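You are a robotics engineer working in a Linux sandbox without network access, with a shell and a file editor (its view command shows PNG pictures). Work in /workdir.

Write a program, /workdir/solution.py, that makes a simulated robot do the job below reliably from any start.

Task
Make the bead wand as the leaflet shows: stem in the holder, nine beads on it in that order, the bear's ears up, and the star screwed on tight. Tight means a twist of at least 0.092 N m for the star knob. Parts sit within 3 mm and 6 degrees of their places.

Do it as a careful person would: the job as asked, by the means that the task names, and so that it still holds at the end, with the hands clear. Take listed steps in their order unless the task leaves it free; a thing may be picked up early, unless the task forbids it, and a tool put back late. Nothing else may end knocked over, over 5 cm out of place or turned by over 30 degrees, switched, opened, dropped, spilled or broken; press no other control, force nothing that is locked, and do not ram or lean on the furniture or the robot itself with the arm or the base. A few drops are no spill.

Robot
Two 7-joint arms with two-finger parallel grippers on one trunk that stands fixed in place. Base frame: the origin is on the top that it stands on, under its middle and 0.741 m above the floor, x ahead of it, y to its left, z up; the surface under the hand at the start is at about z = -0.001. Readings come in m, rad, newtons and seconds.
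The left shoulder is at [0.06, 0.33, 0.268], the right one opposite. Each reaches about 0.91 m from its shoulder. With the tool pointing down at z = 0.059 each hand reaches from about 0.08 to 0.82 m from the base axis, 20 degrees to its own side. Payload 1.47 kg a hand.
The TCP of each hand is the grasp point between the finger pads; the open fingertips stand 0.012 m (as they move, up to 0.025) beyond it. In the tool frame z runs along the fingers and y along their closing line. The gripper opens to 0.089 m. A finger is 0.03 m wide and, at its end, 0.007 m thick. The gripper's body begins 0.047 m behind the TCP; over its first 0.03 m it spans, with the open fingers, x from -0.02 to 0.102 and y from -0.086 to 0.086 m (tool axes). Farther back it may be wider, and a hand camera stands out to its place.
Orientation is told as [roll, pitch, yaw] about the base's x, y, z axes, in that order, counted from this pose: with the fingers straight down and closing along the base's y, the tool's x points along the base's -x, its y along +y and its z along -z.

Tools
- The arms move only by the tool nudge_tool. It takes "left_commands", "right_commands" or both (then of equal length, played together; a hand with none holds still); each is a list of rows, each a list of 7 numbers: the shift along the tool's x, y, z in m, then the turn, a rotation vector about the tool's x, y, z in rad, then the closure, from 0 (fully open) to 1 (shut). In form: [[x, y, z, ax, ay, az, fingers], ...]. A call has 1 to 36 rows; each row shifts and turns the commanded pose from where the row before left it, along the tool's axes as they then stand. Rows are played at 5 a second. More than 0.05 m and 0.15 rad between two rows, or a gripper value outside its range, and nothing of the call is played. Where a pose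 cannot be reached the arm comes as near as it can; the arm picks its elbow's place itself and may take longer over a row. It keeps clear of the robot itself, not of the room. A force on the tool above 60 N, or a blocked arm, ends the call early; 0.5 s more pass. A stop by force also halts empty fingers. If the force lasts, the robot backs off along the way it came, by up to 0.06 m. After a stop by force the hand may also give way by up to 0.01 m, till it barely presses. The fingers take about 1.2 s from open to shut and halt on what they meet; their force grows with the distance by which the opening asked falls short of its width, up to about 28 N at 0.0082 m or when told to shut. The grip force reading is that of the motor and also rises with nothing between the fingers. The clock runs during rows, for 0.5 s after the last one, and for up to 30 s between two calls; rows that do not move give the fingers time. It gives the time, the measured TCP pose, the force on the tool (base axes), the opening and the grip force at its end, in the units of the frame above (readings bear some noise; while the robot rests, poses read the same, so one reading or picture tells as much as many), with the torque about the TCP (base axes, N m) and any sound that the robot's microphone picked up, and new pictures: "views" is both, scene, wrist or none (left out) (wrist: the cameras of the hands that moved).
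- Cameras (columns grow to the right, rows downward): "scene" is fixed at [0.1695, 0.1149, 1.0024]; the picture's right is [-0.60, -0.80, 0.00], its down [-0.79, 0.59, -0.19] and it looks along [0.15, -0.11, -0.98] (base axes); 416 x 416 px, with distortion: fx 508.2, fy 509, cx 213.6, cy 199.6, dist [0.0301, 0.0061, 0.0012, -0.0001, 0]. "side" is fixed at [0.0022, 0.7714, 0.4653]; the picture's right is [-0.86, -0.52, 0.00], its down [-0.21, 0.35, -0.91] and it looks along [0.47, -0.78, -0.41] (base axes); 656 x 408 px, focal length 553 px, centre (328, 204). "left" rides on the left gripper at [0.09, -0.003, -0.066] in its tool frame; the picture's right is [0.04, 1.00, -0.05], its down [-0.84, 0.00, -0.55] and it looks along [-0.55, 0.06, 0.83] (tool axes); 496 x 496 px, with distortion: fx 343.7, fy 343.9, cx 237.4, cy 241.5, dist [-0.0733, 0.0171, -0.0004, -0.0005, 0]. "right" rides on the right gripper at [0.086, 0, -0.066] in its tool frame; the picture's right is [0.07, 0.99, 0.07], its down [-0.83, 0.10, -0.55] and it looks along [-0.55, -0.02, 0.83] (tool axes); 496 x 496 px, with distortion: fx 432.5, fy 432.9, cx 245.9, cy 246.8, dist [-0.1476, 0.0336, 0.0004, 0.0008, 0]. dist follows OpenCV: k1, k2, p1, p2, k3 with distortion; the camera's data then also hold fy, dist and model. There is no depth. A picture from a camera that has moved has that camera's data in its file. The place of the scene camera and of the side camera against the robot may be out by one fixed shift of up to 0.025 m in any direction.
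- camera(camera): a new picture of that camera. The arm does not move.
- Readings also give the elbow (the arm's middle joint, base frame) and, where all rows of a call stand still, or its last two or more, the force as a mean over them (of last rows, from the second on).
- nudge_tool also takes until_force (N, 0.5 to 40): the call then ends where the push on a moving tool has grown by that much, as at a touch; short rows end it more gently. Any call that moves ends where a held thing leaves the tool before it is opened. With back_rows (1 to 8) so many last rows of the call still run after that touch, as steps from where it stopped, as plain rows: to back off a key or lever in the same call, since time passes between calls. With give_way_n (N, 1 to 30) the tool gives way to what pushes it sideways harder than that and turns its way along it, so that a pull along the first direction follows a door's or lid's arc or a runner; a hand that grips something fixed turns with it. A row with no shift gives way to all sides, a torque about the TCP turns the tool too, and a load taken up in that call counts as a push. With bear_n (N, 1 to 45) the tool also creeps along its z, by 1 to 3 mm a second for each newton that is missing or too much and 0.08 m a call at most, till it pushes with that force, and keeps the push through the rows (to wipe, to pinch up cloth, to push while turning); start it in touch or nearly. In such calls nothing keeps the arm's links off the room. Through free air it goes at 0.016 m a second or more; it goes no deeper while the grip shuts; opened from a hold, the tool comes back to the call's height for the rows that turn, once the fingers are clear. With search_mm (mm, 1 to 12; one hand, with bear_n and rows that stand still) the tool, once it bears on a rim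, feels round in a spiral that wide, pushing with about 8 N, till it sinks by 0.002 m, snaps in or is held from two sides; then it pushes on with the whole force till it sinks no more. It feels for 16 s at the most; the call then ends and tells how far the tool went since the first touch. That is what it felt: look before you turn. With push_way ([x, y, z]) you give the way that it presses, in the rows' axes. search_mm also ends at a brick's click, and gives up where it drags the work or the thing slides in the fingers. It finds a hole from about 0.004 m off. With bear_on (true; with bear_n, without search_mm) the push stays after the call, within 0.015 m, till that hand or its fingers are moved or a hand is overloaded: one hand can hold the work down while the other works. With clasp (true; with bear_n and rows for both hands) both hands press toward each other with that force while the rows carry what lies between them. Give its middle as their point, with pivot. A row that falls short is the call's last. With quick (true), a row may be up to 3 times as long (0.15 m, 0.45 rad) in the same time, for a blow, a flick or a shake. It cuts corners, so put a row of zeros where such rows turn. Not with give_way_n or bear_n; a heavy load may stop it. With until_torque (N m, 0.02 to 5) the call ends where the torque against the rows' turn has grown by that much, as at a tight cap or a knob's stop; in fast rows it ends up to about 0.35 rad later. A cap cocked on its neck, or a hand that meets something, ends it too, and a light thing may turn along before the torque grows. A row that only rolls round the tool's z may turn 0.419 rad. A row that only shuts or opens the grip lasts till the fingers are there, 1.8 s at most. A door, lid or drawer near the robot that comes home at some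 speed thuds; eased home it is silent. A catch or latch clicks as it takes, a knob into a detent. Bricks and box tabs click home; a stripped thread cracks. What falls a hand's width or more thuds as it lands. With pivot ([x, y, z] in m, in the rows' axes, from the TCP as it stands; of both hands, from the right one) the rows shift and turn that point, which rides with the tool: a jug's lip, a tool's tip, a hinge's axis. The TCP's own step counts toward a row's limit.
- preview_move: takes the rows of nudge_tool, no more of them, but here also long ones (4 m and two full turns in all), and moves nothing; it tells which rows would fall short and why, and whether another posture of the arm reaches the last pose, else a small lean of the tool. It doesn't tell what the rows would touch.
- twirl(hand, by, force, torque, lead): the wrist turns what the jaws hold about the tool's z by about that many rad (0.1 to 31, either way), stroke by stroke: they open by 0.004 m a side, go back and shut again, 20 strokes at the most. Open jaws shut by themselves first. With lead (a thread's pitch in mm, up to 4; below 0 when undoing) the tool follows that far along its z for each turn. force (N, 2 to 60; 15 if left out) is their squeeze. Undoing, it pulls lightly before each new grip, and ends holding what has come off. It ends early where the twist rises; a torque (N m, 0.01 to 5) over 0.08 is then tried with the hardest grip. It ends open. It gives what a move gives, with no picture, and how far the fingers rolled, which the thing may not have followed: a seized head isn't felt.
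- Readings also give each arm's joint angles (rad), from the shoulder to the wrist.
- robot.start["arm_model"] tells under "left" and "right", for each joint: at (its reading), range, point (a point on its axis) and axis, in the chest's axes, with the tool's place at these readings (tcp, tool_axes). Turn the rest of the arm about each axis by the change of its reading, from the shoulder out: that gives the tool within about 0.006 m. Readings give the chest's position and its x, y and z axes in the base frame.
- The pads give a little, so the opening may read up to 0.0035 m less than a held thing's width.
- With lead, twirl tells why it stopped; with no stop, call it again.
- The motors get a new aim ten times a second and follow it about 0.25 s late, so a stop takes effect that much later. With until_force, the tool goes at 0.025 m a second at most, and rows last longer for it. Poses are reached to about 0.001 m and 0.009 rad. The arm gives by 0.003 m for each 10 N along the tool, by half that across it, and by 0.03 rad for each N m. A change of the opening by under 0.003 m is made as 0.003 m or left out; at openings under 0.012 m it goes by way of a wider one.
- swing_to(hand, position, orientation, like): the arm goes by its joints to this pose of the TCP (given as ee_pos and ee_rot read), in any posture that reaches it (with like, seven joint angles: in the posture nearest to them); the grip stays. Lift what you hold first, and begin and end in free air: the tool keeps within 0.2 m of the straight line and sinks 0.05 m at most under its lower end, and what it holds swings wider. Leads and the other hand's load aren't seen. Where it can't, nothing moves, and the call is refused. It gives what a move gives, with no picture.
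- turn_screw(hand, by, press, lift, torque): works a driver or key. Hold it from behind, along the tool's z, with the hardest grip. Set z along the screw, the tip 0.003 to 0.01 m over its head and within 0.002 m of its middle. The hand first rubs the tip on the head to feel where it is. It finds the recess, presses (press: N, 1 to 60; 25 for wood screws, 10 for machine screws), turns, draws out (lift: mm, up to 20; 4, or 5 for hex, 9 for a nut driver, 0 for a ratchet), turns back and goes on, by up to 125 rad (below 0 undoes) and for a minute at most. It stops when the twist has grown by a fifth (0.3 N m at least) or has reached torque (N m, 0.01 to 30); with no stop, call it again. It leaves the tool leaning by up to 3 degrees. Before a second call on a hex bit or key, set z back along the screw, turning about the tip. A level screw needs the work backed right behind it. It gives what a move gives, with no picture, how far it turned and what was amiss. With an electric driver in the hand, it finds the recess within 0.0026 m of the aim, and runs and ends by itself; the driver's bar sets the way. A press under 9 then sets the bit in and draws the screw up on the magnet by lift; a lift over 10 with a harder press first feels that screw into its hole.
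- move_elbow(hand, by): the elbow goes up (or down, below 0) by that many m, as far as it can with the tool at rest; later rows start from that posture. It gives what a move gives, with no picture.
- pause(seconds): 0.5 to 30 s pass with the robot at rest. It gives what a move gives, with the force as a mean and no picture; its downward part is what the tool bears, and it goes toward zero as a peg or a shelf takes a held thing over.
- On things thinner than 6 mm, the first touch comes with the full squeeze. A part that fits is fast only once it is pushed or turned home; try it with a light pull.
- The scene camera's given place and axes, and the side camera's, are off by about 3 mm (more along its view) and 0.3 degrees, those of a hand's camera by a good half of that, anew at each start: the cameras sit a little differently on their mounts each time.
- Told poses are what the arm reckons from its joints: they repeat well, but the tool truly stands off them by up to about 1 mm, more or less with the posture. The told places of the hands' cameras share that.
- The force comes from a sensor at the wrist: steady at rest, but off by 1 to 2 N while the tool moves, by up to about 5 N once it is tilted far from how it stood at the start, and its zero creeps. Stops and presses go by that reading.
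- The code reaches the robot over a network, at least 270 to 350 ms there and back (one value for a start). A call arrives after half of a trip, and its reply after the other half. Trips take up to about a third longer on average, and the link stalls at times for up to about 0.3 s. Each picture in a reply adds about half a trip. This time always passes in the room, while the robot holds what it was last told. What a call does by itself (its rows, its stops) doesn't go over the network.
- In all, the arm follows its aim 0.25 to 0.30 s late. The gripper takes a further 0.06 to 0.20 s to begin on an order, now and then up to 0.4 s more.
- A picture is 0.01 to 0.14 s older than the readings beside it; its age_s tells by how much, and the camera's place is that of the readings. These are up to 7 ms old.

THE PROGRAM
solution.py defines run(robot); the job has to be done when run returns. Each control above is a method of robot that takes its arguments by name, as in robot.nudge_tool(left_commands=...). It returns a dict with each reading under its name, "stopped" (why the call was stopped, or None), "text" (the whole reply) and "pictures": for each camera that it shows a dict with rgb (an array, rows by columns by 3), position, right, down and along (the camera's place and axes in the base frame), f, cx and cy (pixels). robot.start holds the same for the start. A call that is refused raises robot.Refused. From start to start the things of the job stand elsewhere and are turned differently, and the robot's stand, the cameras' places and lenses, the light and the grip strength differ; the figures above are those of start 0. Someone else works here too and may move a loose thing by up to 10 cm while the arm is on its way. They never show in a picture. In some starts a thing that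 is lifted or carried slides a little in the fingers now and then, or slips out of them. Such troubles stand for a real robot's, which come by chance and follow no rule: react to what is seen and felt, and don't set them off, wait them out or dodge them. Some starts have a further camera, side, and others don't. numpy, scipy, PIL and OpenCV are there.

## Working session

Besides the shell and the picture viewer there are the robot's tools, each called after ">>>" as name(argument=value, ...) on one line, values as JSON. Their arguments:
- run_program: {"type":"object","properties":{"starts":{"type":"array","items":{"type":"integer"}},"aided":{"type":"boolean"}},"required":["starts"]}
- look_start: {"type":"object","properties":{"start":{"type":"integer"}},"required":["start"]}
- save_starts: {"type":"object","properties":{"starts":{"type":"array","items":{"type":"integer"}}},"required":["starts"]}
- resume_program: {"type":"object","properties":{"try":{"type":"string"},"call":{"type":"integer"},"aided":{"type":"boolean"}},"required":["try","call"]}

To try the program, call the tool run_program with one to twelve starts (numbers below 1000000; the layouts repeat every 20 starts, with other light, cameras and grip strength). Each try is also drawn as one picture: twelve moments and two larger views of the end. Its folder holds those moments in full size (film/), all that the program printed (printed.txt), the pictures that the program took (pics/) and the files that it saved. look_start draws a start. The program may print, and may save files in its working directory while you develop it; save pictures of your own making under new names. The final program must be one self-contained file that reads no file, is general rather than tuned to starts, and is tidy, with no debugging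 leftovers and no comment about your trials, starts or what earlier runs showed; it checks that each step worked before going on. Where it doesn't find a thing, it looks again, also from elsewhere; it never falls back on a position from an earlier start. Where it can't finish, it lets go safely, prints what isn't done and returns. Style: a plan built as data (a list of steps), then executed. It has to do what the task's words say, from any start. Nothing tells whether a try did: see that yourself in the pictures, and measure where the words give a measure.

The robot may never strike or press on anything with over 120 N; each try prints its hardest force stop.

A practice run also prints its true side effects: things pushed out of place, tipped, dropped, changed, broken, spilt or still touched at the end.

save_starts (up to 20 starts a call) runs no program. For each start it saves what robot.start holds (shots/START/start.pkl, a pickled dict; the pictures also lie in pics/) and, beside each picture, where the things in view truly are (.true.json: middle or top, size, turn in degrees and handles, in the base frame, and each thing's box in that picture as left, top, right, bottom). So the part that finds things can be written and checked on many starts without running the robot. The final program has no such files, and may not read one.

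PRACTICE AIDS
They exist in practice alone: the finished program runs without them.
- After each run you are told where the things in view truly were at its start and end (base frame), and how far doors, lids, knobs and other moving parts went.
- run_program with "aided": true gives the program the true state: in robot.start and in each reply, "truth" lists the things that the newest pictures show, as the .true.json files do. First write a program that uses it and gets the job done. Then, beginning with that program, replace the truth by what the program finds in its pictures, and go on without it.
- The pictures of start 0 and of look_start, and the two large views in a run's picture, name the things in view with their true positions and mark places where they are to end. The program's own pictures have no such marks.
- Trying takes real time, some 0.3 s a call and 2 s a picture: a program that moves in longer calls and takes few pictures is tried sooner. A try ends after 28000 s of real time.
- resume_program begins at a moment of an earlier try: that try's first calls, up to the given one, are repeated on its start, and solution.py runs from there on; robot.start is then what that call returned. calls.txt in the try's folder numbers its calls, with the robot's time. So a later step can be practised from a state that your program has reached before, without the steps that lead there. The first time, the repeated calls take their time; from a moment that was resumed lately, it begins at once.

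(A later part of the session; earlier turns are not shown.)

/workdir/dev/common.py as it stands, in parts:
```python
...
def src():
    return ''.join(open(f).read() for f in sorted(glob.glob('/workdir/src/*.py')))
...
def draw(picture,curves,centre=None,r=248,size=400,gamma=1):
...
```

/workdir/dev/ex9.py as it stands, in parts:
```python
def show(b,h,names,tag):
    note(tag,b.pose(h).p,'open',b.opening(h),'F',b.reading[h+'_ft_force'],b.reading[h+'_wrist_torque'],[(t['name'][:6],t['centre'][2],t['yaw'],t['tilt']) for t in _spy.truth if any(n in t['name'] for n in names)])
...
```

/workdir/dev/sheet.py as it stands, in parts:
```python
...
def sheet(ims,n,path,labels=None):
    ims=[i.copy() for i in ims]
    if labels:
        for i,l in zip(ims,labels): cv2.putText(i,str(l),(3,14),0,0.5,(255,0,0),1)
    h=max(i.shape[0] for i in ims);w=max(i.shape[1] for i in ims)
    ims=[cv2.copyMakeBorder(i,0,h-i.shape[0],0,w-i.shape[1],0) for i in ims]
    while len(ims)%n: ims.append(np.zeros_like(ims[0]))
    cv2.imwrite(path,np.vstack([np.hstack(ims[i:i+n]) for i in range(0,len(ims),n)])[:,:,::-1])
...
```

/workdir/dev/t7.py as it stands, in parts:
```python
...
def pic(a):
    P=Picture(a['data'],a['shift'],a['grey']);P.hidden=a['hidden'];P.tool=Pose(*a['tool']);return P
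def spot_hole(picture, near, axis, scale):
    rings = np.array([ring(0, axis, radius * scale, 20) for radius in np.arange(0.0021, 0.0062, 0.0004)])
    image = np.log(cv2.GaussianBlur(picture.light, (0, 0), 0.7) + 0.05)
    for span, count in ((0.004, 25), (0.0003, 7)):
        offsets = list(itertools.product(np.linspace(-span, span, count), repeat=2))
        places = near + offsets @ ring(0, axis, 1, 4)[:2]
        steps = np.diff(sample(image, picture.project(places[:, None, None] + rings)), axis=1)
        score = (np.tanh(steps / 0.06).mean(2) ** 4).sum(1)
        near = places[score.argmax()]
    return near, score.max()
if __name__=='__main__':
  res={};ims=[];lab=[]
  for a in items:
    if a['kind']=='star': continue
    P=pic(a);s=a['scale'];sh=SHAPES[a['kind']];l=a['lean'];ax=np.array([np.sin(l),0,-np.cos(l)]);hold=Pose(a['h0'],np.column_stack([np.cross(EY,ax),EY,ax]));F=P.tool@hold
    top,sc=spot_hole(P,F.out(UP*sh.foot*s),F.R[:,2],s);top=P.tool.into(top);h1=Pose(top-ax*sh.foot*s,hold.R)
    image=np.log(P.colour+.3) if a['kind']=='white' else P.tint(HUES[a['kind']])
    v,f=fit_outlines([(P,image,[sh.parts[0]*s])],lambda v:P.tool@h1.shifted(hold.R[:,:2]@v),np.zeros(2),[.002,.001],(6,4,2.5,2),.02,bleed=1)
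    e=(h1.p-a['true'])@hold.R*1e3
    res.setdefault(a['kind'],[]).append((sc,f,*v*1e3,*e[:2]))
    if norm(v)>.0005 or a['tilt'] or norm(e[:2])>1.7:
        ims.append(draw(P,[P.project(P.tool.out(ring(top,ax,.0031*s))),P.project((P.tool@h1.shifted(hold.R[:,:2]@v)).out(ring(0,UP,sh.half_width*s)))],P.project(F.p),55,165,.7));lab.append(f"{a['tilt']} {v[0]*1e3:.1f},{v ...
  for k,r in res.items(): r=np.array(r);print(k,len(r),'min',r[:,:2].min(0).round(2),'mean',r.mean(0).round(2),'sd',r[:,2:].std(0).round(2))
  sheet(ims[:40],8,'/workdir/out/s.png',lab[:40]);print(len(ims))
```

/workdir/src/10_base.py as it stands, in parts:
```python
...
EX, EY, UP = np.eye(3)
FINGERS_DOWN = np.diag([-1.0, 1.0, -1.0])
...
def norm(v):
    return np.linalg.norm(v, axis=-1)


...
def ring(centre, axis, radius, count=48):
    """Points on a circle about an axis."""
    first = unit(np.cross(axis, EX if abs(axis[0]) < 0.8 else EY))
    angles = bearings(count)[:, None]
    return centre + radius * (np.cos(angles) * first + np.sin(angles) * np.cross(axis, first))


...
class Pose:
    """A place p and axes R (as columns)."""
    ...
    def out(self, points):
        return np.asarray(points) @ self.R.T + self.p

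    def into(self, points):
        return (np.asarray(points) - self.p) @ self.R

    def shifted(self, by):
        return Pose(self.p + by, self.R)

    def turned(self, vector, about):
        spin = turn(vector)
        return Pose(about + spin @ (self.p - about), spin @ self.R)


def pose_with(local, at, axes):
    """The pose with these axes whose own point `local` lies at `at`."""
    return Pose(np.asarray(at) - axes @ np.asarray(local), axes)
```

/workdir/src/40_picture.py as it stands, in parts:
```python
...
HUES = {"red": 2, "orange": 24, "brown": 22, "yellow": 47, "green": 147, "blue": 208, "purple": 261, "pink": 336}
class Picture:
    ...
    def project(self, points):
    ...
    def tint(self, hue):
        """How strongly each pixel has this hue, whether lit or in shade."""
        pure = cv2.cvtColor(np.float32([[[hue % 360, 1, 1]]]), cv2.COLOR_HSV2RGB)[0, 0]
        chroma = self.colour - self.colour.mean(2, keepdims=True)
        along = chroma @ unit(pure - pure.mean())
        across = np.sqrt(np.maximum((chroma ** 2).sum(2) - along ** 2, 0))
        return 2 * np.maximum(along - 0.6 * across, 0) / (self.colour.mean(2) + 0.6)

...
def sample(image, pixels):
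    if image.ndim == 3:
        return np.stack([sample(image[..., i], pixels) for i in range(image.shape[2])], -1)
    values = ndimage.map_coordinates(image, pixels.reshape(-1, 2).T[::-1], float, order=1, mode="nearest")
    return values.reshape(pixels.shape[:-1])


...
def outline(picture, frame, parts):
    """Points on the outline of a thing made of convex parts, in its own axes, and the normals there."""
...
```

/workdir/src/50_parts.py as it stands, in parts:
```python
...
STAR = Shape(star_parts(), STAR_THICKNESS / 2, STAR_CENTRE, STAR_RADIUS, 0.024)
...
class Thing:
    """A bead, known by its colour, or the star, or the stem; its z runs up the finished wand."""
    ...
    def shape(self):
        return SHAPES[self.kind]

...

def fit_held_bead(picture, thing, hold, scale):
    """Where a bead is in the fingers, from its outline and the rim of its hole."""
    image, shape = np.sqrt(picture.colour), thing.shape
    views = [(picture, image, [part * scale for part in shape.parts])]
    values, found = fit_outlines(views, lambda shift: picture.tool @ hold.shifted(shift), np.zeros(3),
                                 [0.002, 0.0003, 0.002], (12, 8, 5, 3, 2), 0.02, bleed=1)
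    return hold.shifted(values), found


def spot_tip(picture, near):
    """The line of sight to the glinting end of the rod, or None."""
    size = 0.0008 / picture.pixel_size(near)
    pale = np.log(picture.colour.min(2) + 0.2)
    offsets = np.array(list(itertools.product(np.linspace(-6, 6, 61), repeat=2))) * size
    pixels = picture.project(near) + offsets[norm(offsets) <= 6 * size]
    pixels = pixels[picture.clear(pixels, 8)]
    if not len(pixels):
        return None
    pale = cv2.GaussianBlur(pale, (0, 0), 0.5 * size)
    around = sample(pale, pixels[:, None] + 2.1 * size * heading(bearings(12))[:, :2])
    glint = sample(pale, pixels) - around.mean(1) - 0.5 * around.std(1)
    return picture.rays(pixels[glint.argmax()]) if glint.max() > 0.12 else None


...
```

```bash
cd /workdir && cat src/60_bench.py; cat dev/hb.py dev/dg.py dev/lg.py dev/sh.py dev/sf.py dev/world.py dev/common.py
```

```text
# ------------------------------------------------------------------------------------------------
# The bench. Its axes: x away from the robot and y to the left, from the foot of the holder.
# ------------------------------------------------------------------------------------------------

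SIGHT = unit((0, -0.15, 1))
HOLDER_TO_LEAFLET = 0.16
BACK_WALL = 0.37
SIDE_WALL = -0.585
REST_SPOT = (0.07, 0.2)
SURVEY = [(-0.08, 0.0), (-0.02, 0.26), (-0.2, 0.08), (-0.14, -0.22), (0.06, -0.3)]
WIDER_SURVEY = [(0.1, 0.0), (0.12, 0.36), (-0.14, 0.4), (-0.25, -0.1), (-0.1, -0.42), (0.2, -0.38)]


class Bench:
    """What is known of the things on the bench, and the looks by which it is learnt."""

    def __init__(self, body):
        self.body, self.room = body, body.room
        self.first_pictures = body.robot.start["pictures"]
        self.mounts = {hand: body.arms[hand].tool.inverse() @ Picture(self.first_pictures[hand]).camera
                       for hand in HANDS}
        self.shifts = {hand: camera_shift(self.first_pictures[hand], self.mounts[hand]) for hand in HANDS}
        self.greys = {hand: [] for hand in HANDS}
        self.scale = 1.1
        self.leaflet = self.frame = self.socket = self.rest = self.stem = None
        self.tips = []

    def shoot(self, hand):
        """A picture from a hand, with the robot's own parts marked as hidden."""
        body, opening = self.body, self.body.opening(hand)
        data = body.robot.camera(camera=hand)["pictures"][hand]
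        if opening > FULL_OPENING - 0.001:
            self.greys[hand].append(unit(Picture(data).grey))
            if self.shifts[hand][0] < 0.8:
                self.shifts[hand] = camera_shift(data, self.mounts[hand])
        shift = self.shifts[hand][1]
        picture = Picture(data, shift, np.median(self.greys[hand], 0) if self.greys[hand] else None)
        picture.tool = picture.camera @ Pose(-shift, np.eye(3)) @ self.mounts[hand].inverse()
        for part in finger_parts(opening):
            picture.hide(picture.tool.out(part), 1)
        knuckles = hand_balls(opening)[-6:]
        picture.hide_balls(np.column_stack([picture.tool.out(knuckles[:, :3]), 0.8 * knuckles[:, 3]]))
        other = OTHER[hand]
        picture.hide_balls(np.hstack(body.shape(other, body.posture(other), body.opening(other)))[0])
        return picture

    def look(self, target, distance, directions, hands=HANDS):
        """Takes a picture of a place from one of these directions, the earlier ones preferred."""
        ways = []
        for rank, toward in enumerate(directions):
            line = chain(target + 0.03 * toward, target + distance * toward, 0.012, 12)[None]
            if self.room.gap(line, [*self.room.large.values(), *self.room.trunk, *self.room.columns])[0] < 0:
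                continue
            for hand, yaw in itertools.product(hands, bearings(12)):
                mount = self.mounts[hand]
                axes = turn_onto(attitude(yaw) @ mount.R @ SIGHT, -toward) @ attitude(yaw)
                ways.append(Way(hand, [pose_with(mount.out(SIGHT * distance), target, axes)], FULL_OPENING,
                                rank / len(directions) + 2 * (1 + axes[2, 2])))
        return self.shoot(self.body.begin(ways, "a place to look from").hand)

    def overlook(self, target, distance=0.36, hands=HANDS):
        directions = [UP, *(slanted(angle, slant) for slant in (0.25, 0.5) for angle in bearings(6))]
        return self.look(target, distance, directions, hands)

    def look_twice(self, target, distance, angle):
        """Two pictures of a place, from about this bearing and from the opposite one."""
        return [self.look(target, distance, [slanted(side + off, 0.45) for off in (0, -0.4, 0.4, -0.8, 0.8)])
                for side in (angle, angle + np.pi)]

    def place_bench(self, foot, yaw):
        self.frame = Pose(foot, turn(UP * yaw))
        self.room.table = foot[2]
        ahead, left, _ = self.frame.R.T
        self.room.large["back wall"] = Solid(np.array([-ahead]), self.frame.out([EX * BACK_WALL]))
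        self.room.large["side wall"] = Solid(np.array([left]), self.frame.out([EY * SIDE_WALL]))
        self.room.large["tubs"] = box(self.frame, (BACK_WALL - 0.14, -1, -1), (1, 1, 0.075))
        self.room.large["leaflet"] = leaflet_solid(self.leaflet, foot[2])

    def place_leaflet(self, stand):
        self.leaflet = stand
        self.place_bench(np.r_[stand[:2], -0.005] - HOLDER_TO_LEAFLET * heading(stand[2]), stand[2])

    def read_leaflet(self):
        """The kinds of the nine beads, from the lowest up."""
        marks, stand = max((find_leaflet(Picture(data), -0.005) for data in self.first_pictures.values()),
                           key=lambda found: found[0])
        if marks >= 6:
            self.place_leaflet(stand)
            self.body.choose_rests()
        votes = [[] for _ in BEAD_PANELS]
        for aside, slant in ((0, 0.8), (0.3, 0.7), (-0.3, 0.7), (0.5, 0.9), (-0.5, 0.9), (0, 0.5)):
            if self.leaflet is None:
                target, yaw = heading(aside) * 0.55 + UP * 0.2, aside
            else:
                target, yaw = on_leaflet(self.leaflet, BEAD_PANELS.mean(0), self.room.table), self.leaflet[2] - aside
            picture = self.look(target, 0.42, [slanted(yaw + np.pi + off, slant) for off in (0, -0.3, 0.3)])
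            marks, stand = find_leaflet(picture, -0.005)
            if marks < 7:
                continue
            self.place_leaflet(stand)
            for seen, panel in zip(votes, BEAD_PANELS):
                seen += filter(None, [read_panel(picture, stand, panel, self.room.table)])
            order = [max(seen, key=seen.count, default=None) for seen in votes]
            if all(seen.count(kind) > max(1, len(seen) / 2) for seen, kind in zip(votes, order)):
                self.body.choose_rests()
                return order
        raise Trouble("the leaflet can't be read")

    def find_holder(self):
        """Measures the socket, and from it the table's height and the kit's scale."""
        for spot in ((0, 0, 0), (-0.03, 0.1, 0), (-0.03, -0.1, 0)):
            near = self.frame.out(spot)
            sure, foot, scale = spot_holder(self.masked(self.overlook(near, 0.32)), near, 0.09)
            if sure < 0.35:
                continue
            mouth, corners, scale, found = fit_holder(self.look_twice(foot + UP * 0.03, 0.2, np.pi / 2), foot, scale)
            if found > 0.5:
                self.socket, self.scale = Pose(mouth, turn(UP * corners)), scale
                self.place_bench(mouth - UP * HOLDER_HEIGHT * scale,
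                                 self.leaflet[2] + wrap(corners - self.leaflet[2], np.pi / 3))
                self.room.small["holder"] = Post(mouth, BOSS_RADIUS * scale)
                self.room.small["flange"] = Post(self.frame.p + UP * FLANGE_HEIGHT * scale, FLANGE_RADIUS * scale)
                return
        raise Trouble("the holder isn't to be seen")

    def find_stem(self):
        """The stem where it lies, on its rest or on the table."""
        for spot in [REST_SPOT, *SURVEY, *WIDER_SURVEY]:
            try:
                self.stem = None
                seen = spot_stem(self.masked(self.overlook(self.frame.out((*spot, 0)))), self.room.table)
                if seen is None:
                    continue
                pictures = self.look_twice(seen[0].out(UP * 0.04), 0.2, bearing(seen[0].R[:, 0]))
            except Trouble:
                continue
            stem, found = fit_stem(pictures, *seen, self.scale, 0.02)
            if found > 0.6:
                on_rest = stem.p[2] - self.room.table > 0.7 * REST_HEIGHT * self.scale
                stem.p[2] = self.room.table + self.scale * (REST_HEIGHT if on_rest else 0.87 * HANDLE_RADIUS)
                self.stem = stem
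                if on_rest and not self.rest:
                    self.rest = stem
                    self.room.small.update({part: box(stem, *np.multiply(part, self.scale)) for part in REST})
                for picture in pictures:
                    self.take_in(picture)
                return Thing("stem", stem, seen[1])
        raise Trouble("the stem isn't to be seen")

    def masked(self, picture):
        """Hides what could be taken for a bead: the leaflet, the holder, the stem and its rest."""
        spots = list(itertools.product(np.linspace(-0.52, 0.52, 9), np.linspace(0, LEAFLET_HEIGHT + 0.02, 9)))
        picture.hide(on_leaflet(self.leaflet, spots, self.room.table))
        if self.socket:
            top = STEM_LENGTH if self.tips else HOLDER_HEIGHT
            picture.hide(self.frame.out(self.scale * lathe((BOSS_RADIUS, 0), (BOSS_RADIUS, top / 2),
                                                           (BOSS_RADIUS, top))), 1)
        if self.stem:
            picture.hide(self.stem.out(self.scale * HANDLE), 2)
        for corners in REST if self.rest else ():
            part = self.scale * np.array(list(itertools.product(*zip(*corners))))
            part[:, 1] = np.maximum(part[:, 1], -REST_HEIGHT * self.scale)
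            picture.vivid &= ~(picture.cover(self.rest.out(part), 2).astype(bool) & picture.tinted(30, 28))
        return picture

    def take_in(self, picture):
        """Brings the list of things up to date from a picture, and gives those that it shows."""
        seen = [thing for thing in spot_things(self.masked(picture), self.room.table, self.scale)
                if thing.place[0] > -0.02 and norm(thing.place - self.frame.p) < 0.56
                and min(body.distance(thing.place) for body in self.room.things(self.room.small)) > 0]
        for thing in self.things:
            rim = ring(thing.place, UP, 1.3 * thing.shape.reach * self.scale, 8)
            in_view = picture.clear(picture.project(rim)).all() and unit(picture.camera.p - thing.place)[2] > 0.75
            if in_view or any(norm(thing.place - other.place) < 0.012 for other in seen):
                self.room.small.pop(thing)
        for thing in seen:
            self.add(thing)
        return seen

    @property
    def things(self):
        return [thing for thing in self.room.small if isinstance(thing, Thing)]

    def add(self, thing):
        upper_half = min(thing.place[2] - self.room.table, thing.shape.top * self.scale)
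        self.room.small[thing] = Post(thing.place + UP * upper_half, thing.shape.reach * self.scale)
        return thing

    def survey(self, spots=SURVEY):
        for spot in spots:
            try:
                self.take_in(self.overlook(self.frame.out((*spot, 0))))
            except Trouble:
                continue

    @staticmethod
    def nearest(things, kind, place):
        return min((thing for thing in things if thing.kind == kind), key=lambda thing: norm(thing.place - place),
                   default=None)

    def find(self, kind):
        """Looks for a thing of this kind: where one was last seen, round there, then all over the bench."""
        places = [self.frame.out((*spot, 0)) for spot in (*SURVEY, *WIDER_SURVEY)]
        for _ in range(30):
            known = self.nearest(self.things, kind, self.frame.p)
            try:
                if known:
                    del self.room.small[known]
                    places.insert(0, known.place)
                    thing = self.examine(kind, known.place)
                    if thing:
                        return thing
                elif places:
                    self.take_in(self.overlook(places.pop(0)))
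            except Trouble:
                continue
        raise Trouble(f"no {kind} part is to be seen")

    def examine(self, kind, near):
        """Looks closely at a thing of this kind near a place, to tell just how it lies; None if there is none."""
        picture = self.overlook(near, 0.21)
        rough = self.nearest(self.take_in(picture), kind, near)
        if rough is None or norm(level(rough.place - near)) > 0.04:
            return None
        del self.room.small[rough]
        thing, found = fit_thing(picture, rough, self.room.table, self.scale, stances(rough.shape))
        if found < 0.5:
            return None
        return self.add(thing)

    def confirm(self, picture, thing):
        """The thing as this picture shows it, if it still lies as it did."""
        stance = (thing.frame.R, (thing.place[2] - self.room.table) / self.scale)
        seen, found = fit_thing(picture, thing, self.room.table, self.scale, [stance])
        turned = thing.shape in (CUBE, STAR) and seen.frame.R[:, 0] @ thing.frame.R[:, 0] < 0.98
        if found < 0.55 or norm(seen.place - thing.place) > 0.006 or turned:
            raise Trouble(f"the {thing.kind} part is no longer where it was")
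        sight, moved = unit(picture.camera.p - thing.place), seen.place - thing.place
        place = seen.place - level(sight) * (level(sight) @ moved)  # a flat view tells little along itself
        return Thing(thing.kind, Pose(place, (seen if thing.shape in (CUBE, STAR) else thing).frame.R), thing.hue)

    def measure_tip(self, pictures):
        """The rod's tip as two pictures from one hand show it, or else as it was seen before."""
        sights = [(picture.camera.p, spot_tip(picture, self.tip)) for picture in pictures]
        sights = [sight for sight in sights if sight[1] is not None]
        agree = False
        if len(sights) > 1:
            point, miss = meet(*zip(*sights))
            agree = miss < 0.0005 and abs(point[2] - self.tip[2]) < (0.007 if len(self.tips) < 3 else 0.003)
            self.tips += [point] * int(agree)
        places = [origin + ray * (self.tip[2] - origin[2]) / ray[2] for origin, ray in sights]
        if agree:
            return places[-1]
        return next((place for place in places if norm(place - self.tip) < 0.002), self.tip)

    @property
    def tip(self):
        return np.median(self.tips, 0)

    def look_at_wand(self, target, slant=0.7):
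        return self.look(target, 0.2, [slanted(angle, slant) for angle in self.body.chance.permutation(bearings(8))])

    def stem_stands(self):
        """Whether the stem stands in the holder, right down."""
        foot = self.socket.shifted(-UP * SOCKET_DEPTH * self.scale)
        self.room.small["rod"] = Post(foot.p + UP * (STEM_LENGTH + SOCKET_DEPTH) * self.scale, 0.008)
        picture = self.look_at_wand(foot.p + UP * 0.05)
        if not shows_colour(picture, "pink", foot.p + UP * 0.04 * self.scale, HANDLE_RADIUS):
            del self.room.small["rod"]
            return False
        place, found = fit_outlines([(picture, picture.tint(48), [COLLAR * self.scale])], lambda p: Pose(p, foot.R),
                                    foot.p, [0.001, 0.001, 0.01], (10, 6, 3, 2), bleed=1)
        if found < 0.5 or norm(place - foot.p) > 0.006:
            return False
        self.tips = [foot.p + UP * STEM_LENGTH * self.scale]
        self.room.small["rod"] = Post(self.tip, 0.005)
        self.stack_up(foot.p + UP * SHOULDER * self.scale, HANDLE_RADIUS)
        return True

    def stack_up(self, top, radius):
        below = self.room.small.get("stack", Post(top, 0.0))
        self.room.small["stack"] = Post(top, max(radius * self.scale, below.radius))

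    @property
    def stack_top(self):
        return self.room.small["stack"].top

    def bead_sits(self, kind):
        """Whether a bead of this kind now lies on top of the stack."""
        shape = SHAPES[kind]
        half = UP * shape.foot * self.scale
        picture = self.look_at_wand(self.stack_top + half, 0.5)
        if not shows_colour(picture, kind, self.stack_top + half, shape.half_width * self.scale):
            return False
        self.stack_up(self.stack_top + 2 * half, shape.reach)
        return True

    def star_on_rod(self):
        """The star as it sits on the rod."""
        middle = self.tip + UP * (STAR_CENTRE - 0.005) * self.scale
        self.room.small["star"] = Post(middle + UP * STAR_RADIUS * self.scale, STAR_RADIUS * self.scale)
        picture = self.overlook(middle, 0.19)
        stances = [(turn(UP * angle), 0.0) for angle in bearings(12)[:6]]
        star, found = fit_thing(picture, Thing("star", Pose(middle, np.eye(3)), HUES["yellow"]), middle[2], self.scale,
                                stances)
        if found < 0.5 or norm(star.place - middle) > 0.005:
            del self.room.small["star"]
            raise Trouble("the star isn't on the rod")
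        return star


# collect held-part pictures with truth
from common import *
import sys,re
exec(src())
items=[]
for d in sorted(sum([glob.glob('/workdir/runs/'+g) for g in sys.argv[1:]],[])):
    name=d.split('/')[-1];B,Ps=bench(globals(),name);Ps={P.n:P for P in Ps};scale=None
    for l in open(d+'/notes.txt'):
        n=int(l[1:l.index(']')])
        if 'find_holder' in l: scale=float(re.search(r'scale (\S+)',l)[1])
        m=re.search(r' take (\S+) (\S+) cost.*axis \[(.*?)\] hold (\[.*?\])',l)
        if m: kind=m[1];h0=np.array(eval(m[4]))/1e3;take=n;k=0
        m=re.search(r' measure_held \S+ hold (\[.*?\]) lean (\S+)',l)
        if m:
            P=Ps[n];T=min(P.e['reply']['truth'],key=lambda t:norm(t['centre']-P.tool.out(h0)))
            items.append(dict(run=name,n=n,take=take,k=k,kind=kind,h0=h0,lean=np.radians(float(m[2])),fit=np.array(eval(m[1]))/1e3,scale=scale,true=P.tool.into(np.array(T['centre'])+UP*(.0037*scale if kind=='star' else .0004)),tilt=T['tilt'],
               data=P.e['reply']['pictures'][P.hand],shift=B.shifts[P.hand][1],grey=np.median(B.greys[P.hand],0),hidden=P.hidden,tool=(P.tool.p,P.tool.R),opening=P.e['last'][P.hand+'_opening']));k+=1
pickle.dump(items,open('/tmp/held.pkl','wb'));print(len(items))
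for a,b in zip(items,items[1:]):
    if b['k'] and (norm(a['true']-b['true'])>.0016 or b['tilt']!=a['tilt']): print(b['run'],b['n'],b['kind'],(b['true']-a['true'])*1e3,a['tilt'],b['tilt'])
for a in items:
    if not a['k'] and (norm(a['true']-a['h0'])>.0022 or a['tilt']): print('first',a['run'],a['n'],a['kind'],(a['true']-a['h0'])*1e3,a['tilt'])
import sys,glob,re,numpy as np
for d in sorted(glob.glob('/workdir/runs/'+sys.argv[1]),key=lambda d:(d.split('_start')[0],int(d.split('start')[1]))):
    print('==',d.split('/')[-1])
    for l in open(d+'/notes.txt'):
        l=l.strip().replace('np.float64','');show=False
        if 'measure_held' in l:
            m=re.search(r'found (\S+) open \S+ err (\[.*\]) tilt (\d+) true (\d+)',l)
            if m:
                e=np.array(eval(m[2]))+(0,0,4*(' star ' in l));show=float(m[1])<.65 or np.abs(e).max()>1.9 or abs(int(m[3])-int(m[4]))>2
        elif 'stopped' in l: show=not re.search(r'\((take|turn_over|put the stem in the holder)\).*force on the tool changed|torque grew',l)
        elif 'measure_tip' in l: show=np.abs(eval(re.search(r'tip (\[.*?\])',l)[1])[:2]).max()>1.6
        elif 'examine' in l: show='None' in l
        elif ' take ' in l and 'STEP' not in l: show=float(re.search(r'cost (\S+)',l)[1])%20>4.5
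        elif 'STEP' in l or 'bead_sits' in l or 'stem_stands' in l: show='False' in l
        elif '    (' in l or 'TROUBLE' in l: show=True
        if show: print(' ',l.replace('the force on the tool changed by as much as was asked','force')[:170])
from common import *
import sys
L=runlog(sys.argv[1]);a,b=map(int,sys.argv[2].split('-'))
for e in L['log']:
    if a<=e['n']<=b:
        k=e['args'];r=e['last'];h=k.get('hand') or k.get('camera') or ('left' if 'left_commands' in k else 'right')
        if h not in('left','right'): print(e['n'],e['name'],h);continue
        rows=np.array(k.get(h+'_commands',np.zeros((0,7))))
        what=e['name'][:6]+(f" {len(rows)}r {np.round(rows[:,:3].sum(0)*1e3,1).tolist()} {np.round(rows[:,3:6].sum(0),2).tolist() if np.abs(rows[:,3:6].sum(0)).max()>.01 else ''} c{rows[-1,6]:.2f}" if len(rows) else '')+' '+' '.join(f'{x}={v}' for x,v in k.items() if not isinstance(v,(list,str)))
        print(e['n'],h[0],what,'->',np.round(np.array(r[h+'_ee_pos'])*1e3,1).tolist(),r[h+'_ee_rot'],'o',r[h+'_opening'],'F',r[h+'_ft_force'],'T',r[h+'_wrist_torque'],'STOP' if e['reply']['stopped'] else '')
from common import *
import sys
# sh.py run ncols size [filter: call numbers or tags]
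L=runlog(sys.argv[1]);n=int(sys.argv[2]);size=int(sys.argv[3]);sel=sys.argv[4:]
def ok(e):
    if not sel: return True
    for s in sel:
        if '-' in s and s[0].isdigit():
            a,b=s.split('-')
            if int(a)<=e['n']<=int(b): return True
        elif s==str(e['n']) or (not s.isdigit() and s in e['tag']): return True
P=[(e,c,p) for e,c,p in pics(L) if ok(e)]
def fit(im):
    k=size/max(im.shape[:2]);return cv2.resize(im,None,fx=k,fy=k,interpolation=cv2.INTER_AREA)
sheet([fit(p['rgb']) for e,c,p in P],n,'/workdir/out/s.png',[f"{e['n']} {e['tag']}" for e,c,p in P])
print(len(P))
from common import *
import sys
# sf.py runglob by ncols size [calls a-b]
ims=[];lab=[]
for d in sorted(glob.glob('/workdir/runs/'+sys.argv[1])):
    L=pickle.load(open(d+'/log.pkl','rb'));size=int(sys.argv[4])
    K={float(p['rgb'].astype(np.float32)[::7,::7].sum()):(e,p) for e,c,p in pics(L)}
    best={}
    for f in L['fits']:
        if not any(b in f['by'] for b in sys.argv[2].split(',')): continue
        for key in {k for k,_ in f['views']}:
            if key in K and ((key,f['by']) not in best or f['found']>best[key,f['by']]['found']): best[key,f['by']]=f
    for (key,_),f in best.items():
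        e,p=K[key]
        if len(sys.argv)>5 and not int(sys.argv[5].split('-')[0])<=e['n']<=int(sys.argv[5].split('-')[1]): continue
        g=np.vstack([c[0] for k,c in f['views'] if k==key]);v=np.vstack([c[1] for k,c in f['views'] if k==key])
        a=np.vstack([g,v])
        if not len(a): a=np.array([[0,0],[496,496]])
        c=(a.min(0)+a.max(0))/2;r=np.ptp(a,axis=0).max()*.6+8;k=size/(2*r)
        M=np.array([[k,0,size/2-k*c[0]],[0,k,size/2-k*c[1]]])
        im=cv2.warpAffine((255*(p['rgb']/255)**.75).astype(np.uint8),M,(size,size),flags=cv2.INTER_CUBIC)
        for q in g[::3]: cv2.circle(im,tuple(np.round(M@[*q,1]).astype(int).tolist()),0,(255,0,0),-1)
        for q in v[::2]: cv2.circle(im,tuple(np.round(M@[*q,1]).astype(int).tolist()),1,(0,255,255),-1)
        ims.append(im);lab.append(f"{d.split('start')[1]}:{e['n']} {f['found']:.2f}")
sheet(ims,int(sys.argv[3]),'/workdir/out/s.png',lab);print(len(ims))
from common import *
exec(src())
import re
HOLD={}
for f in glob.glob('/workdir/runs/*/notes.txt'):
    m=re.search(r'find_holder (\[.*?\])',open(f).read())
    if m: HOLD[int(f.split('_start')[1].split('/')[0])%20]=np.array(eval(m[1]))[:2]/1e3
def world(s):
    st=load(s);r=Replay(dict(start=st));J=Job(r);B=J.bench;T=truth(s)
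    stem=[t for t in T if 'stem' in t['name']][0];B.scale=max(stem['size'])/.2
    table=stem['centre'][2]+.0004-REST_HEIGHT*B.scale
    _,stand=max((find_leaflet(Picture(d),-.005) for d in st['pictures'].values()),key=lambda f:f[0])
    lf=[t for t in T if 'leaflet' in t['name']][0];stand[2]=np.radians(lf['yaw']+90)
    stand[:2]+=(np.array(lf['centre'])-on_leaflet(stand,(0,LEAFLET_HEIGHT/2),table)-heading(stand[2])*.026)[:2]
    B.place_leaflet(stand);foot=np.r_[HOLD.get(s%20,B.frame.p[:2]),table];B.place_bench(foot,stand[2]);J.body.choose_rests()
    for h in HANDS: J.body.reading[h+'_joint angles']=J.body.rest[h]
    R=J.room;R.small['holder']=Post(foot+UP*HOLDER_HEIGHT*B.scale,BOSS_RADIUS*B.scale);R.small['flange']=Post(foot+UP*FLANGE_HEIGHT*B.scale,FLANGE_RADIUS*B.scale)
    f=lying(np.array(stem['centre']),stand[2]-np.pi/2);f=f.shifted(-f.R[:,2]*.1*B.scale);B.rest=f
    R.small.update({part:box(f,*np.multiply(part,B.scale)) for part in REST})
    B.tips=[foot+UP*(STEM_LENGTH+HOLDER_HEIGHT-SOCKET_DEPTH)*B.scale];R.small['rod']=Post(B.tip,.005);B.stack_up(B.tip-UP*.02,.0125)
    for t in T:
        if 'bead' in t['name']:
            k=t['name'].split()[0].replace('bear','brown');B.add(Thing(k,Pose(np.r_[t['centre'][:2],table+SHAPES[k].foot*B.scale],turn(UP*np.radians(t['yaw']))),0))
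        if 'star' in t['name']:
            f=lying(np.r_[t['centre'][:2],table+.0056*B.scale],np.radians(t['yaw']-90),-.05);B.add(Thing('star',f.shifted(level(f.R[:,2])*.004),0))
    return J
def one(s):
    J=world(s);out=[]
    for t in J.bench.things:
        if t.kind in('red','orange'): continue
        w=J.body.weigh(J.grasps(t),[t]);c=w[0].cost if w else np.inf
        if c%20>4 or (c>20 and t.kind!='star') or not w: out.append(f"{t.kind}{t.place[:2].round(3).tolist()} {c:.1f}/{len(w)}")
    return s,J.bench.frame.p.round(3),out
if __name__=='__main__':
    import multiprocessing as mp,sys
    with mp.Pool(8) as p:
        for r in p.map(one,[int(a) for a in sys.argv[1:]] or range(20)): print(*r)
import pickle, numpy as np, cv2, json, glob
np.set_printoptions(precision=4,suppress=True,linewidth=170)
def load(s): return pickle.load(open(f'/workdir/shots/{s}/start.pkl','rb'))
def truth(s):
    T={}
    for f in glob.glob(f'/workdir/shots/{s}/pics/*.true.json'):
        for t in json.load(open(f))['things']:
            T[(t['name'],tuple(t['centre']))]=t
    return [t for k,t in sorted(T.items())]
from sheet import sheet
def src():
    return ''.join(open(f).read() for f in sorted(glob.glob('/workdir/src/*.py')))
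def runlog(name):
    d=glob.glob(f'/workdir/runs/{name}')[0];return pickle.load(open(d+'/log.pkl','rb'))
def pics(L): return [(e,c,p) for e in L['log'] for c,p in e['reply'].get('pictures',{}).items()]
def draw(picture,curves,centre=None,r=248,size=400,gamma=1):
    if centre is None: centre=picture.size/2
    k=size/(2*r);M=np.array([[k,0,size/2-k*centre[0]],[0,k,size/2-k*centre[1]]])
    im=cv2.warpAffine((255*(picture.rgb/255)**gamma).astype(np.uint8),M,(size,size),flags=cv2.INTER_CUBIC)
    for c in curves:
        for p in np.reshape(c,(-1,2)):
            q=M@[*p,1]
            if np.abs(q).max()<5000: cv2.circle(im,(int(round(q[0])),int(round(q[1]))),0 if len(c)>8 else 2,(0,255,255),-1)
    return im
class Replay:
    """Stands in for the robot: gives logged pictures."""
    def __init__(s,L): s.start=L['start'];s.L=L;s.e=None
    def camera(s,camera): return s.e['reply']
def bench(G,name):
    L=runlog(name);r=Replay(L);b=G['Body'](r);B=G['Bench'](b);out=[]
    for e in L['log']:
        b.reading.update(e['last'])
        if e['name']=='camera' and e['args']['camera'] in('left','right'):
            r.e=e;P=B.shoot(e['args']['camera']);P.e=e;P.hand=e['args']['camera'];P.tag=e['tag'];P.n=e['n'];out.append(P)
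    return B,out
```

```bash
cd /workdir/dev && ls ../runs | tail -30 && python hb.py '016*' '015*' '014*' && cat > t8.py <<'E'
from t7 import *
S=[a for a in items if a['kind']=='star']
ims=[];lab=[]
for a in S:
    P=pic(a);s=a['scale'];hold=Pose(a['h0'],FINGERS_DOWN);F=P.tool@hold
    ims.append(draw(P,[P.project(F.out(outline(P,F,[p*s for p in STAR.parts])[0]))],P.project(F.out(-UP*.005)),95,260,.8));lab.append(f"{a['run'][-7:]} {a['k']} {((a['true']-a['h0'])*1e3).round(1)}")
sheet(ims[:30],6,'/workdir/out/s.png',lab[:30]);print(len(ims))
E
python t8.py
```

```text
004_start1
005_start10
005_start17
005_start18
005_start5
006_start0
007_start0
007_start1
007_start2
007_start6
008_start0
008_start6
009_start0
010_start0
010_start5
011_start0
011_start3
012_start3
013_start3
014_start0
014_start4
015_start4
016_start1
016_start10
016_start2
016_start5
016_start6
016_start7
016_start8
016_start9Traceback (most recent call last):
  File "/workdir/dev/hb.py", line 7, in <module>
    name=d.split('/')[-1];B,Ps=bench(globals(),name);Ps={P.n:P for P in Ps};scale=None
                               ~~~~~^^^^^^^^^^^^^^^^
  File "/workdir/dev/common.py", line 30, in bench
    L=runlog(name);r=Replay(L);b=G['Body'](r);B=G['Bench'](b);out=[]
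  File "/workdir/dev/common.py", line 14, in runlog
    d=glob.glob(f'/workdir/runs/{name}')[0];return pickle.load(open(d+'/log.pkl','rb'))
                                                               ~~~~^^^^^^^^^^^^^^^^^^^
FileNotFoundError: [Errno 2] No such file or directory: '/workdir/runs/015_start4/log.pkl'
python3.13: can't open file '/workdir/dev/t8.py': [Errno 2] No such file or directory
```

View /workdir/out/s.png

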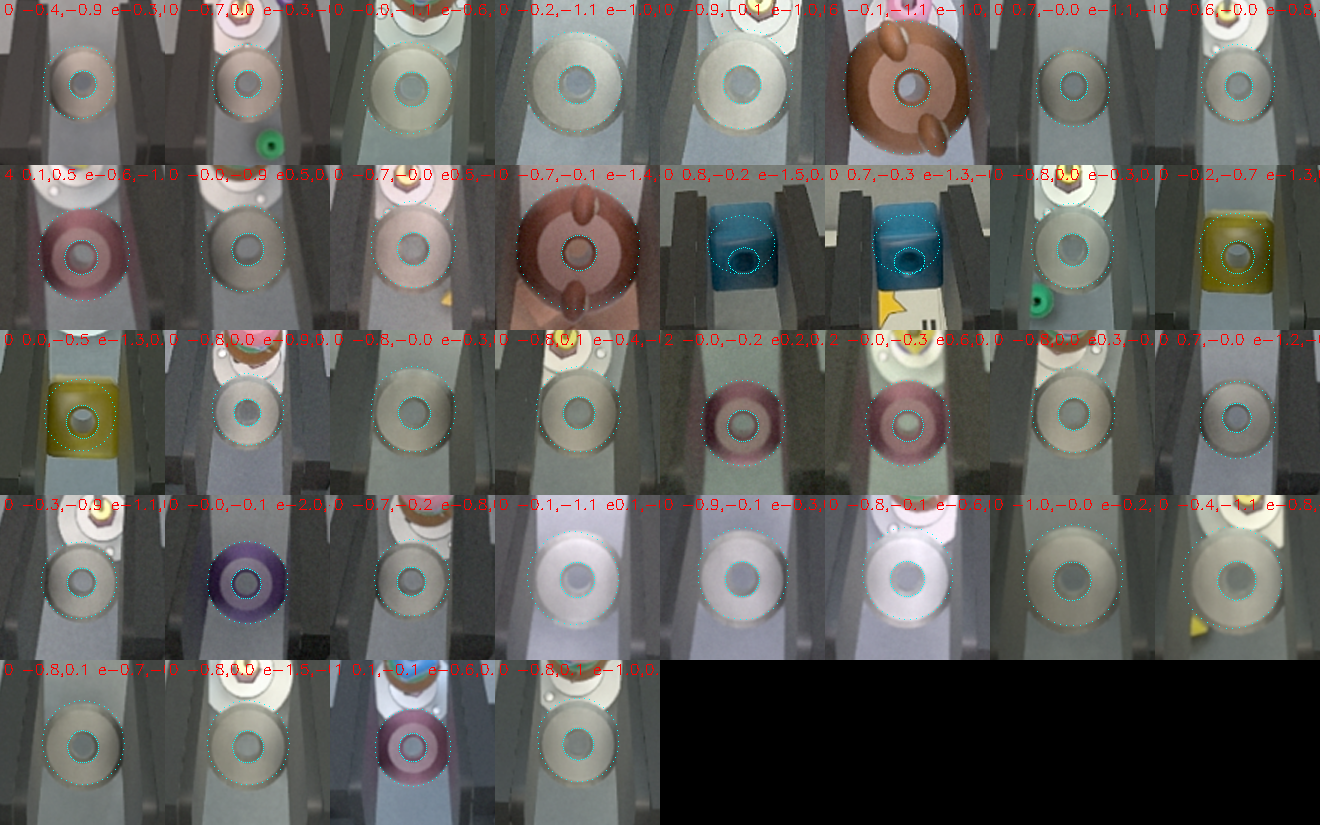

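```bash
cd /workdir/dev && python hb.py '016*' '014*' '013*' ; cat > t8.py <<'E'
from t7 import *
S=[a for a in items if a['kind']=='star']
ims=[];lab=[]
for a in S:
    P=pic(a);s=a['scale'];hold=Pose(a['h0'],FINGERS_DOWN);F=P.tool@hold
    ims.append(draw(P,[P.project(F.out(outline(P,F,[p*s for p in STAR.parts])[0]))],P.project(F.out(-UP*.005)),95,260,.8));lab.append(f"{a['run'][-7:]} {a['k']} {((a['true']-a['h0'])*1e3).round(1)}")
sheet(ims[:30],6,'/workdir/out/s.png',lab[:30]);print(len(ims))
E
python t8.py
```

```text
200
014_start0 267 white [-0.3134  0.8058 -1.3532] 0 0
014_start4 208 brown [-0.789   0.0475 -1.0843] 0 6
016_start1 159 pink [-1.1788 -0.2275 -0.6808] 0 4
016_start10 278 white [-0.354  -1.807  -0.8005] 0 0
016_start5 320 star [-0.3737  0.0743  7.484 ] 0 0
016_start9 274 pink [-0.3198 -0.2217 -1.2215] 0 1
016_start9 301 white [-1.8817 -0.0821 -0.6571] 0 0
first 014_start4 351 star [-2.2067  0.0753  0.7707] 0
first 016_start5 141 pink [-1.252  -0.0979 -1.5448] 2
first 016_start6 62 white [-2.1261  0.9166 -0.924 ] 0
first 016_start6 88 purple [-2.7519  0.576  -1.485 ] 0
first 016_start6 330 star [-2.0142  0.2065  0.9052] 0
22
```

View /workdir/out/s.png

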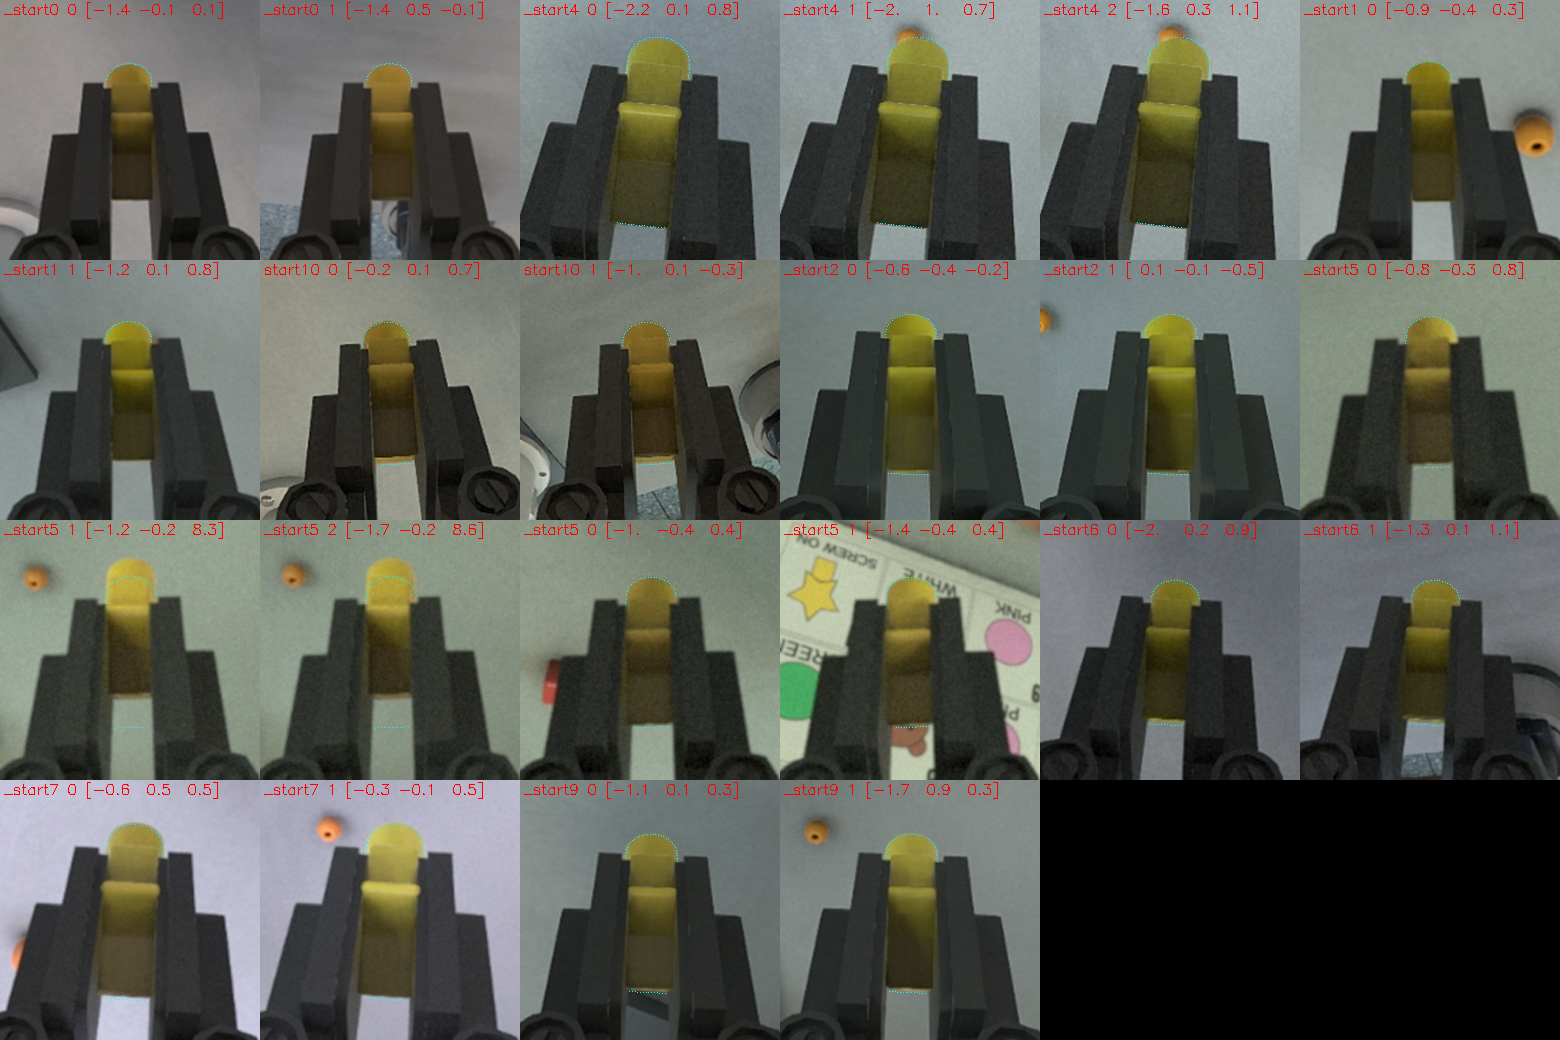

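```bash
cd /workdir && cat > dev/ed.py <<'E'
def sub(f,a,b,n=1):
    p='/workdir/src/'+f;s=open(p).read();assert s.count(a)>=1,(f,a);assert n==0 or s.count(a)==n,(f,a,s.count(a));open(p,'w').write(s.replace(a,b))
def cut(f,start,end,new):
    p='/workdir/src/'+f;s=open(p).read();i=s.index(start);j=s.index(end,i) if end else len(s);open(p,'w').write(s[:i]+new+s[j:])
E
cd dev && python - <<'E'
from ed import *
cut('50_parts.py','def fit_held_bead','def spot_tip','''def spot_hole(picture, near, axis, scale):
    """The middle of a hole's mouth near a place on a bead's end face, and how plainly its rims show."""
    rings = np.array([ring(0, axis, radius * scale, 20) for radius in np.arange(0.0021, 0.0062, 0.0004)])
    image = np.log(cv2.GaussianBlur(picture.light, (0, 0), 0.7) + 0.05)
    for span, count in ((0.004, 25), (0.0003, 7)):
        offsets = list(itertools.product(np.linspace(-span, span, count), repeat=2))
        places = near + offsets @ ring(0, axis, 1, 4)[:2]
        steps = np.diff(sample(image, picture.project(places[:, None, None] + rings)), axis=1)
        score = (np.tanh(steps / 0.06).mean(2) ** 4).sum(1)
        near = places[score.argmax()]
    return near, score.max()


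def fit_held_bead(picture, thing, hold, scale):
    """Where a bead is in the fingers, from its hole, and how it is tipped, from its outline; None if unseen."""
    frame, end = picture.tool @ hold, UP * thing.shape.foot * scale
    mouth, plainness = spot_hole(picture, frame.out(end), frame.R[:, 2], scale)
    if plainness < 0.3:
        return None
    mouth = picture.tool.into(mouth)
    hold = pose_with(end, mouth, hold.R)
    if thing.kind == "white":
        return hold
    views = [(picture, picture.tint(thing.hue), [thing.shape.parts[0] * scale])]
    (tip, _), found = fit_outlines(views, lambda v: picture.tool @ hold.turned(EY * v[0], mouth).shifted(EY * v[1]),
                                   np.zeros(2), [0.25, 0.001], contrast=0.02, bleed=1)
    return hold.turned(EY * tip, mouth) if found > 0.7 and abs(tip) > 0.11 else hold


def fit_held_star(picture, thing, hold, scale):
    """Where the star is in the fingers; None if it is not close to where it was."""
    views = [(picture, picture.tint(thing.hue), [part * scale for part in STAR.parts])]
    shift, found = fit_outlines(views, lambda shift: picture.tool @ hold.shifted(shift), np.zeros(3),
                                [0.002, 0.0003, 0.001], (8, 5, 3, 2), 0.02, bleed=1)
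    return hold.shifted(shift) if found > 0.6 and norm(shift) < 0.0016 else None


''')
E
cat > t8.py <<'E'
from t7 import *
exec(src())
fo=fit_outlines
def fit_outlines(*a,**k):
    global last
    last=fo(*a,**k);return last
for a in items:
    P=pic(a);s=a['scale']
    if a['kind']=='star':
        hold=Pose(a['h0'],FINGERS_DOWN);h=fit_held_star(P,Thing('star',None,47),hold,s);print(a['run'],a['k'],(last[0]*1e3).round(1),round(last[1],2),h is not None)
    else:
        l=a['lean'];ax=np.array([np.sin(l),0,-np.cos(l)]);hold=Pose(a['h0'],np.column_stack([np.cross(EY,ax),EY,ax]))
        h=fit_held_bead(P,Thing(a['kind'],None,HUES.get(a['kind'],0)),hold,s)
        if h is None or a['tilt'] or (a['kind']!='white' and abs(last[0][0])>.06): print('   ',a['run'],a['kind'],a['tilt'],np.degrees(last[0][0]).round(1),round(last[1],2),h is not None,np.degrees(l))
E
python t8.py
```

```text
014_start0 0 [-0.4 -0.1 -0. ] 1.0 True
014_start0 1 [-0.4 -0.1  0. ] 1.0 True
    014_start4 yellow 0 -3.8 1.0 True 45.9
    014_start4 brown 6 0.3 0.92 True 45.9
    014_start4 blue 0 3.5 1.0 True 46.1
    014_start4 blue 0 -5.4 1.0 True 46.1
014_start4 0 [-1.1 -0.   0.6] 1.0 True
014_start4 1 [-0.7 -0.   0.4] 0.9 True
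014_start4 2 [-0.7 -0.   0.4] 0.92 True
    016_start1 pink 4 -1.0 1.0 True 45.7
    016_start1 blue 0 -3.8 1.0 True 45.800000000000004
    016_start1 blue 0 -6.9 1.0 True 45.800000000000004
016_start1 0 [-0.   0.   0.1] 1.0 True
016_start1 1 [-0.  0.  0.] 1.0 True
    016_start10 yellow 0 -7.0 1.0 True 45.7
    016_start10 brown 0 3.7 0.82 True 45.6
    016_start10 blue 0 -5.3 1.0 True 11.4
    016_start10 blue 0 -4.5 1.0 True 11.4
016_start10 0 [0.1 0.1 0.4] 1.0 True
016_start10 1 [0.1 0.  0.4] 1.0 True
    016_start2 blue 0 12.5 0.52 True 45.7
    016_start2 blue 0 8.7 0.51 True 45.7
016_start2 0 [-0.1 -0.3  0.2] 1.0 True
016_start2 1 [-0.2 -0.3  0.3] 1.0 True
    016_start5 pink 2 0.3 1.0 True 45.7
    016_start5 pink 2 0.1 1.0 True 45.7
016_start5 0 [-0.2 -0.   0.7] 1.0 True
016_start5 1 [0.2 0.  0. ] 0.45 False
016_start5 2 [5.7 0.1 0.6] 0.78 False
016_start5 0 [-0.5 -0.1  0.8] 1.0 True
016_start5 1 [-0.3  0.   0.8] 1.0 True
016_start6 0 [-0.1 -0.   0.4] 1.0 True
016_start6 1 [-0.1 -0.   0.5] 1.0 True
    016_start7 yellow 0 -3.5 1.0 True 45.7
    016_start7 yellow 0 -6.3 1.0 True 45.7
016_start7 0 [-0.3 -0.1  1. ] 1.0 True
016_start7 1 [-0.3 -0.1  1.1] 1.0 True
    016_start9 yellow 0 -3.9 1.0 True 45.9
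    016_start9 blue 0 -4.0 1.0 True 46.0
    016_start9 blue 0 -5.9 1.0 True 46.0
    016_start9 pink 1 -0.7 1.0 True 46.0
016_start9 0 [ 0.1 -0.1  0. ] 1.0 True
016_start9 1 [-0.1 -0.1  0.4] 1.0 True
```

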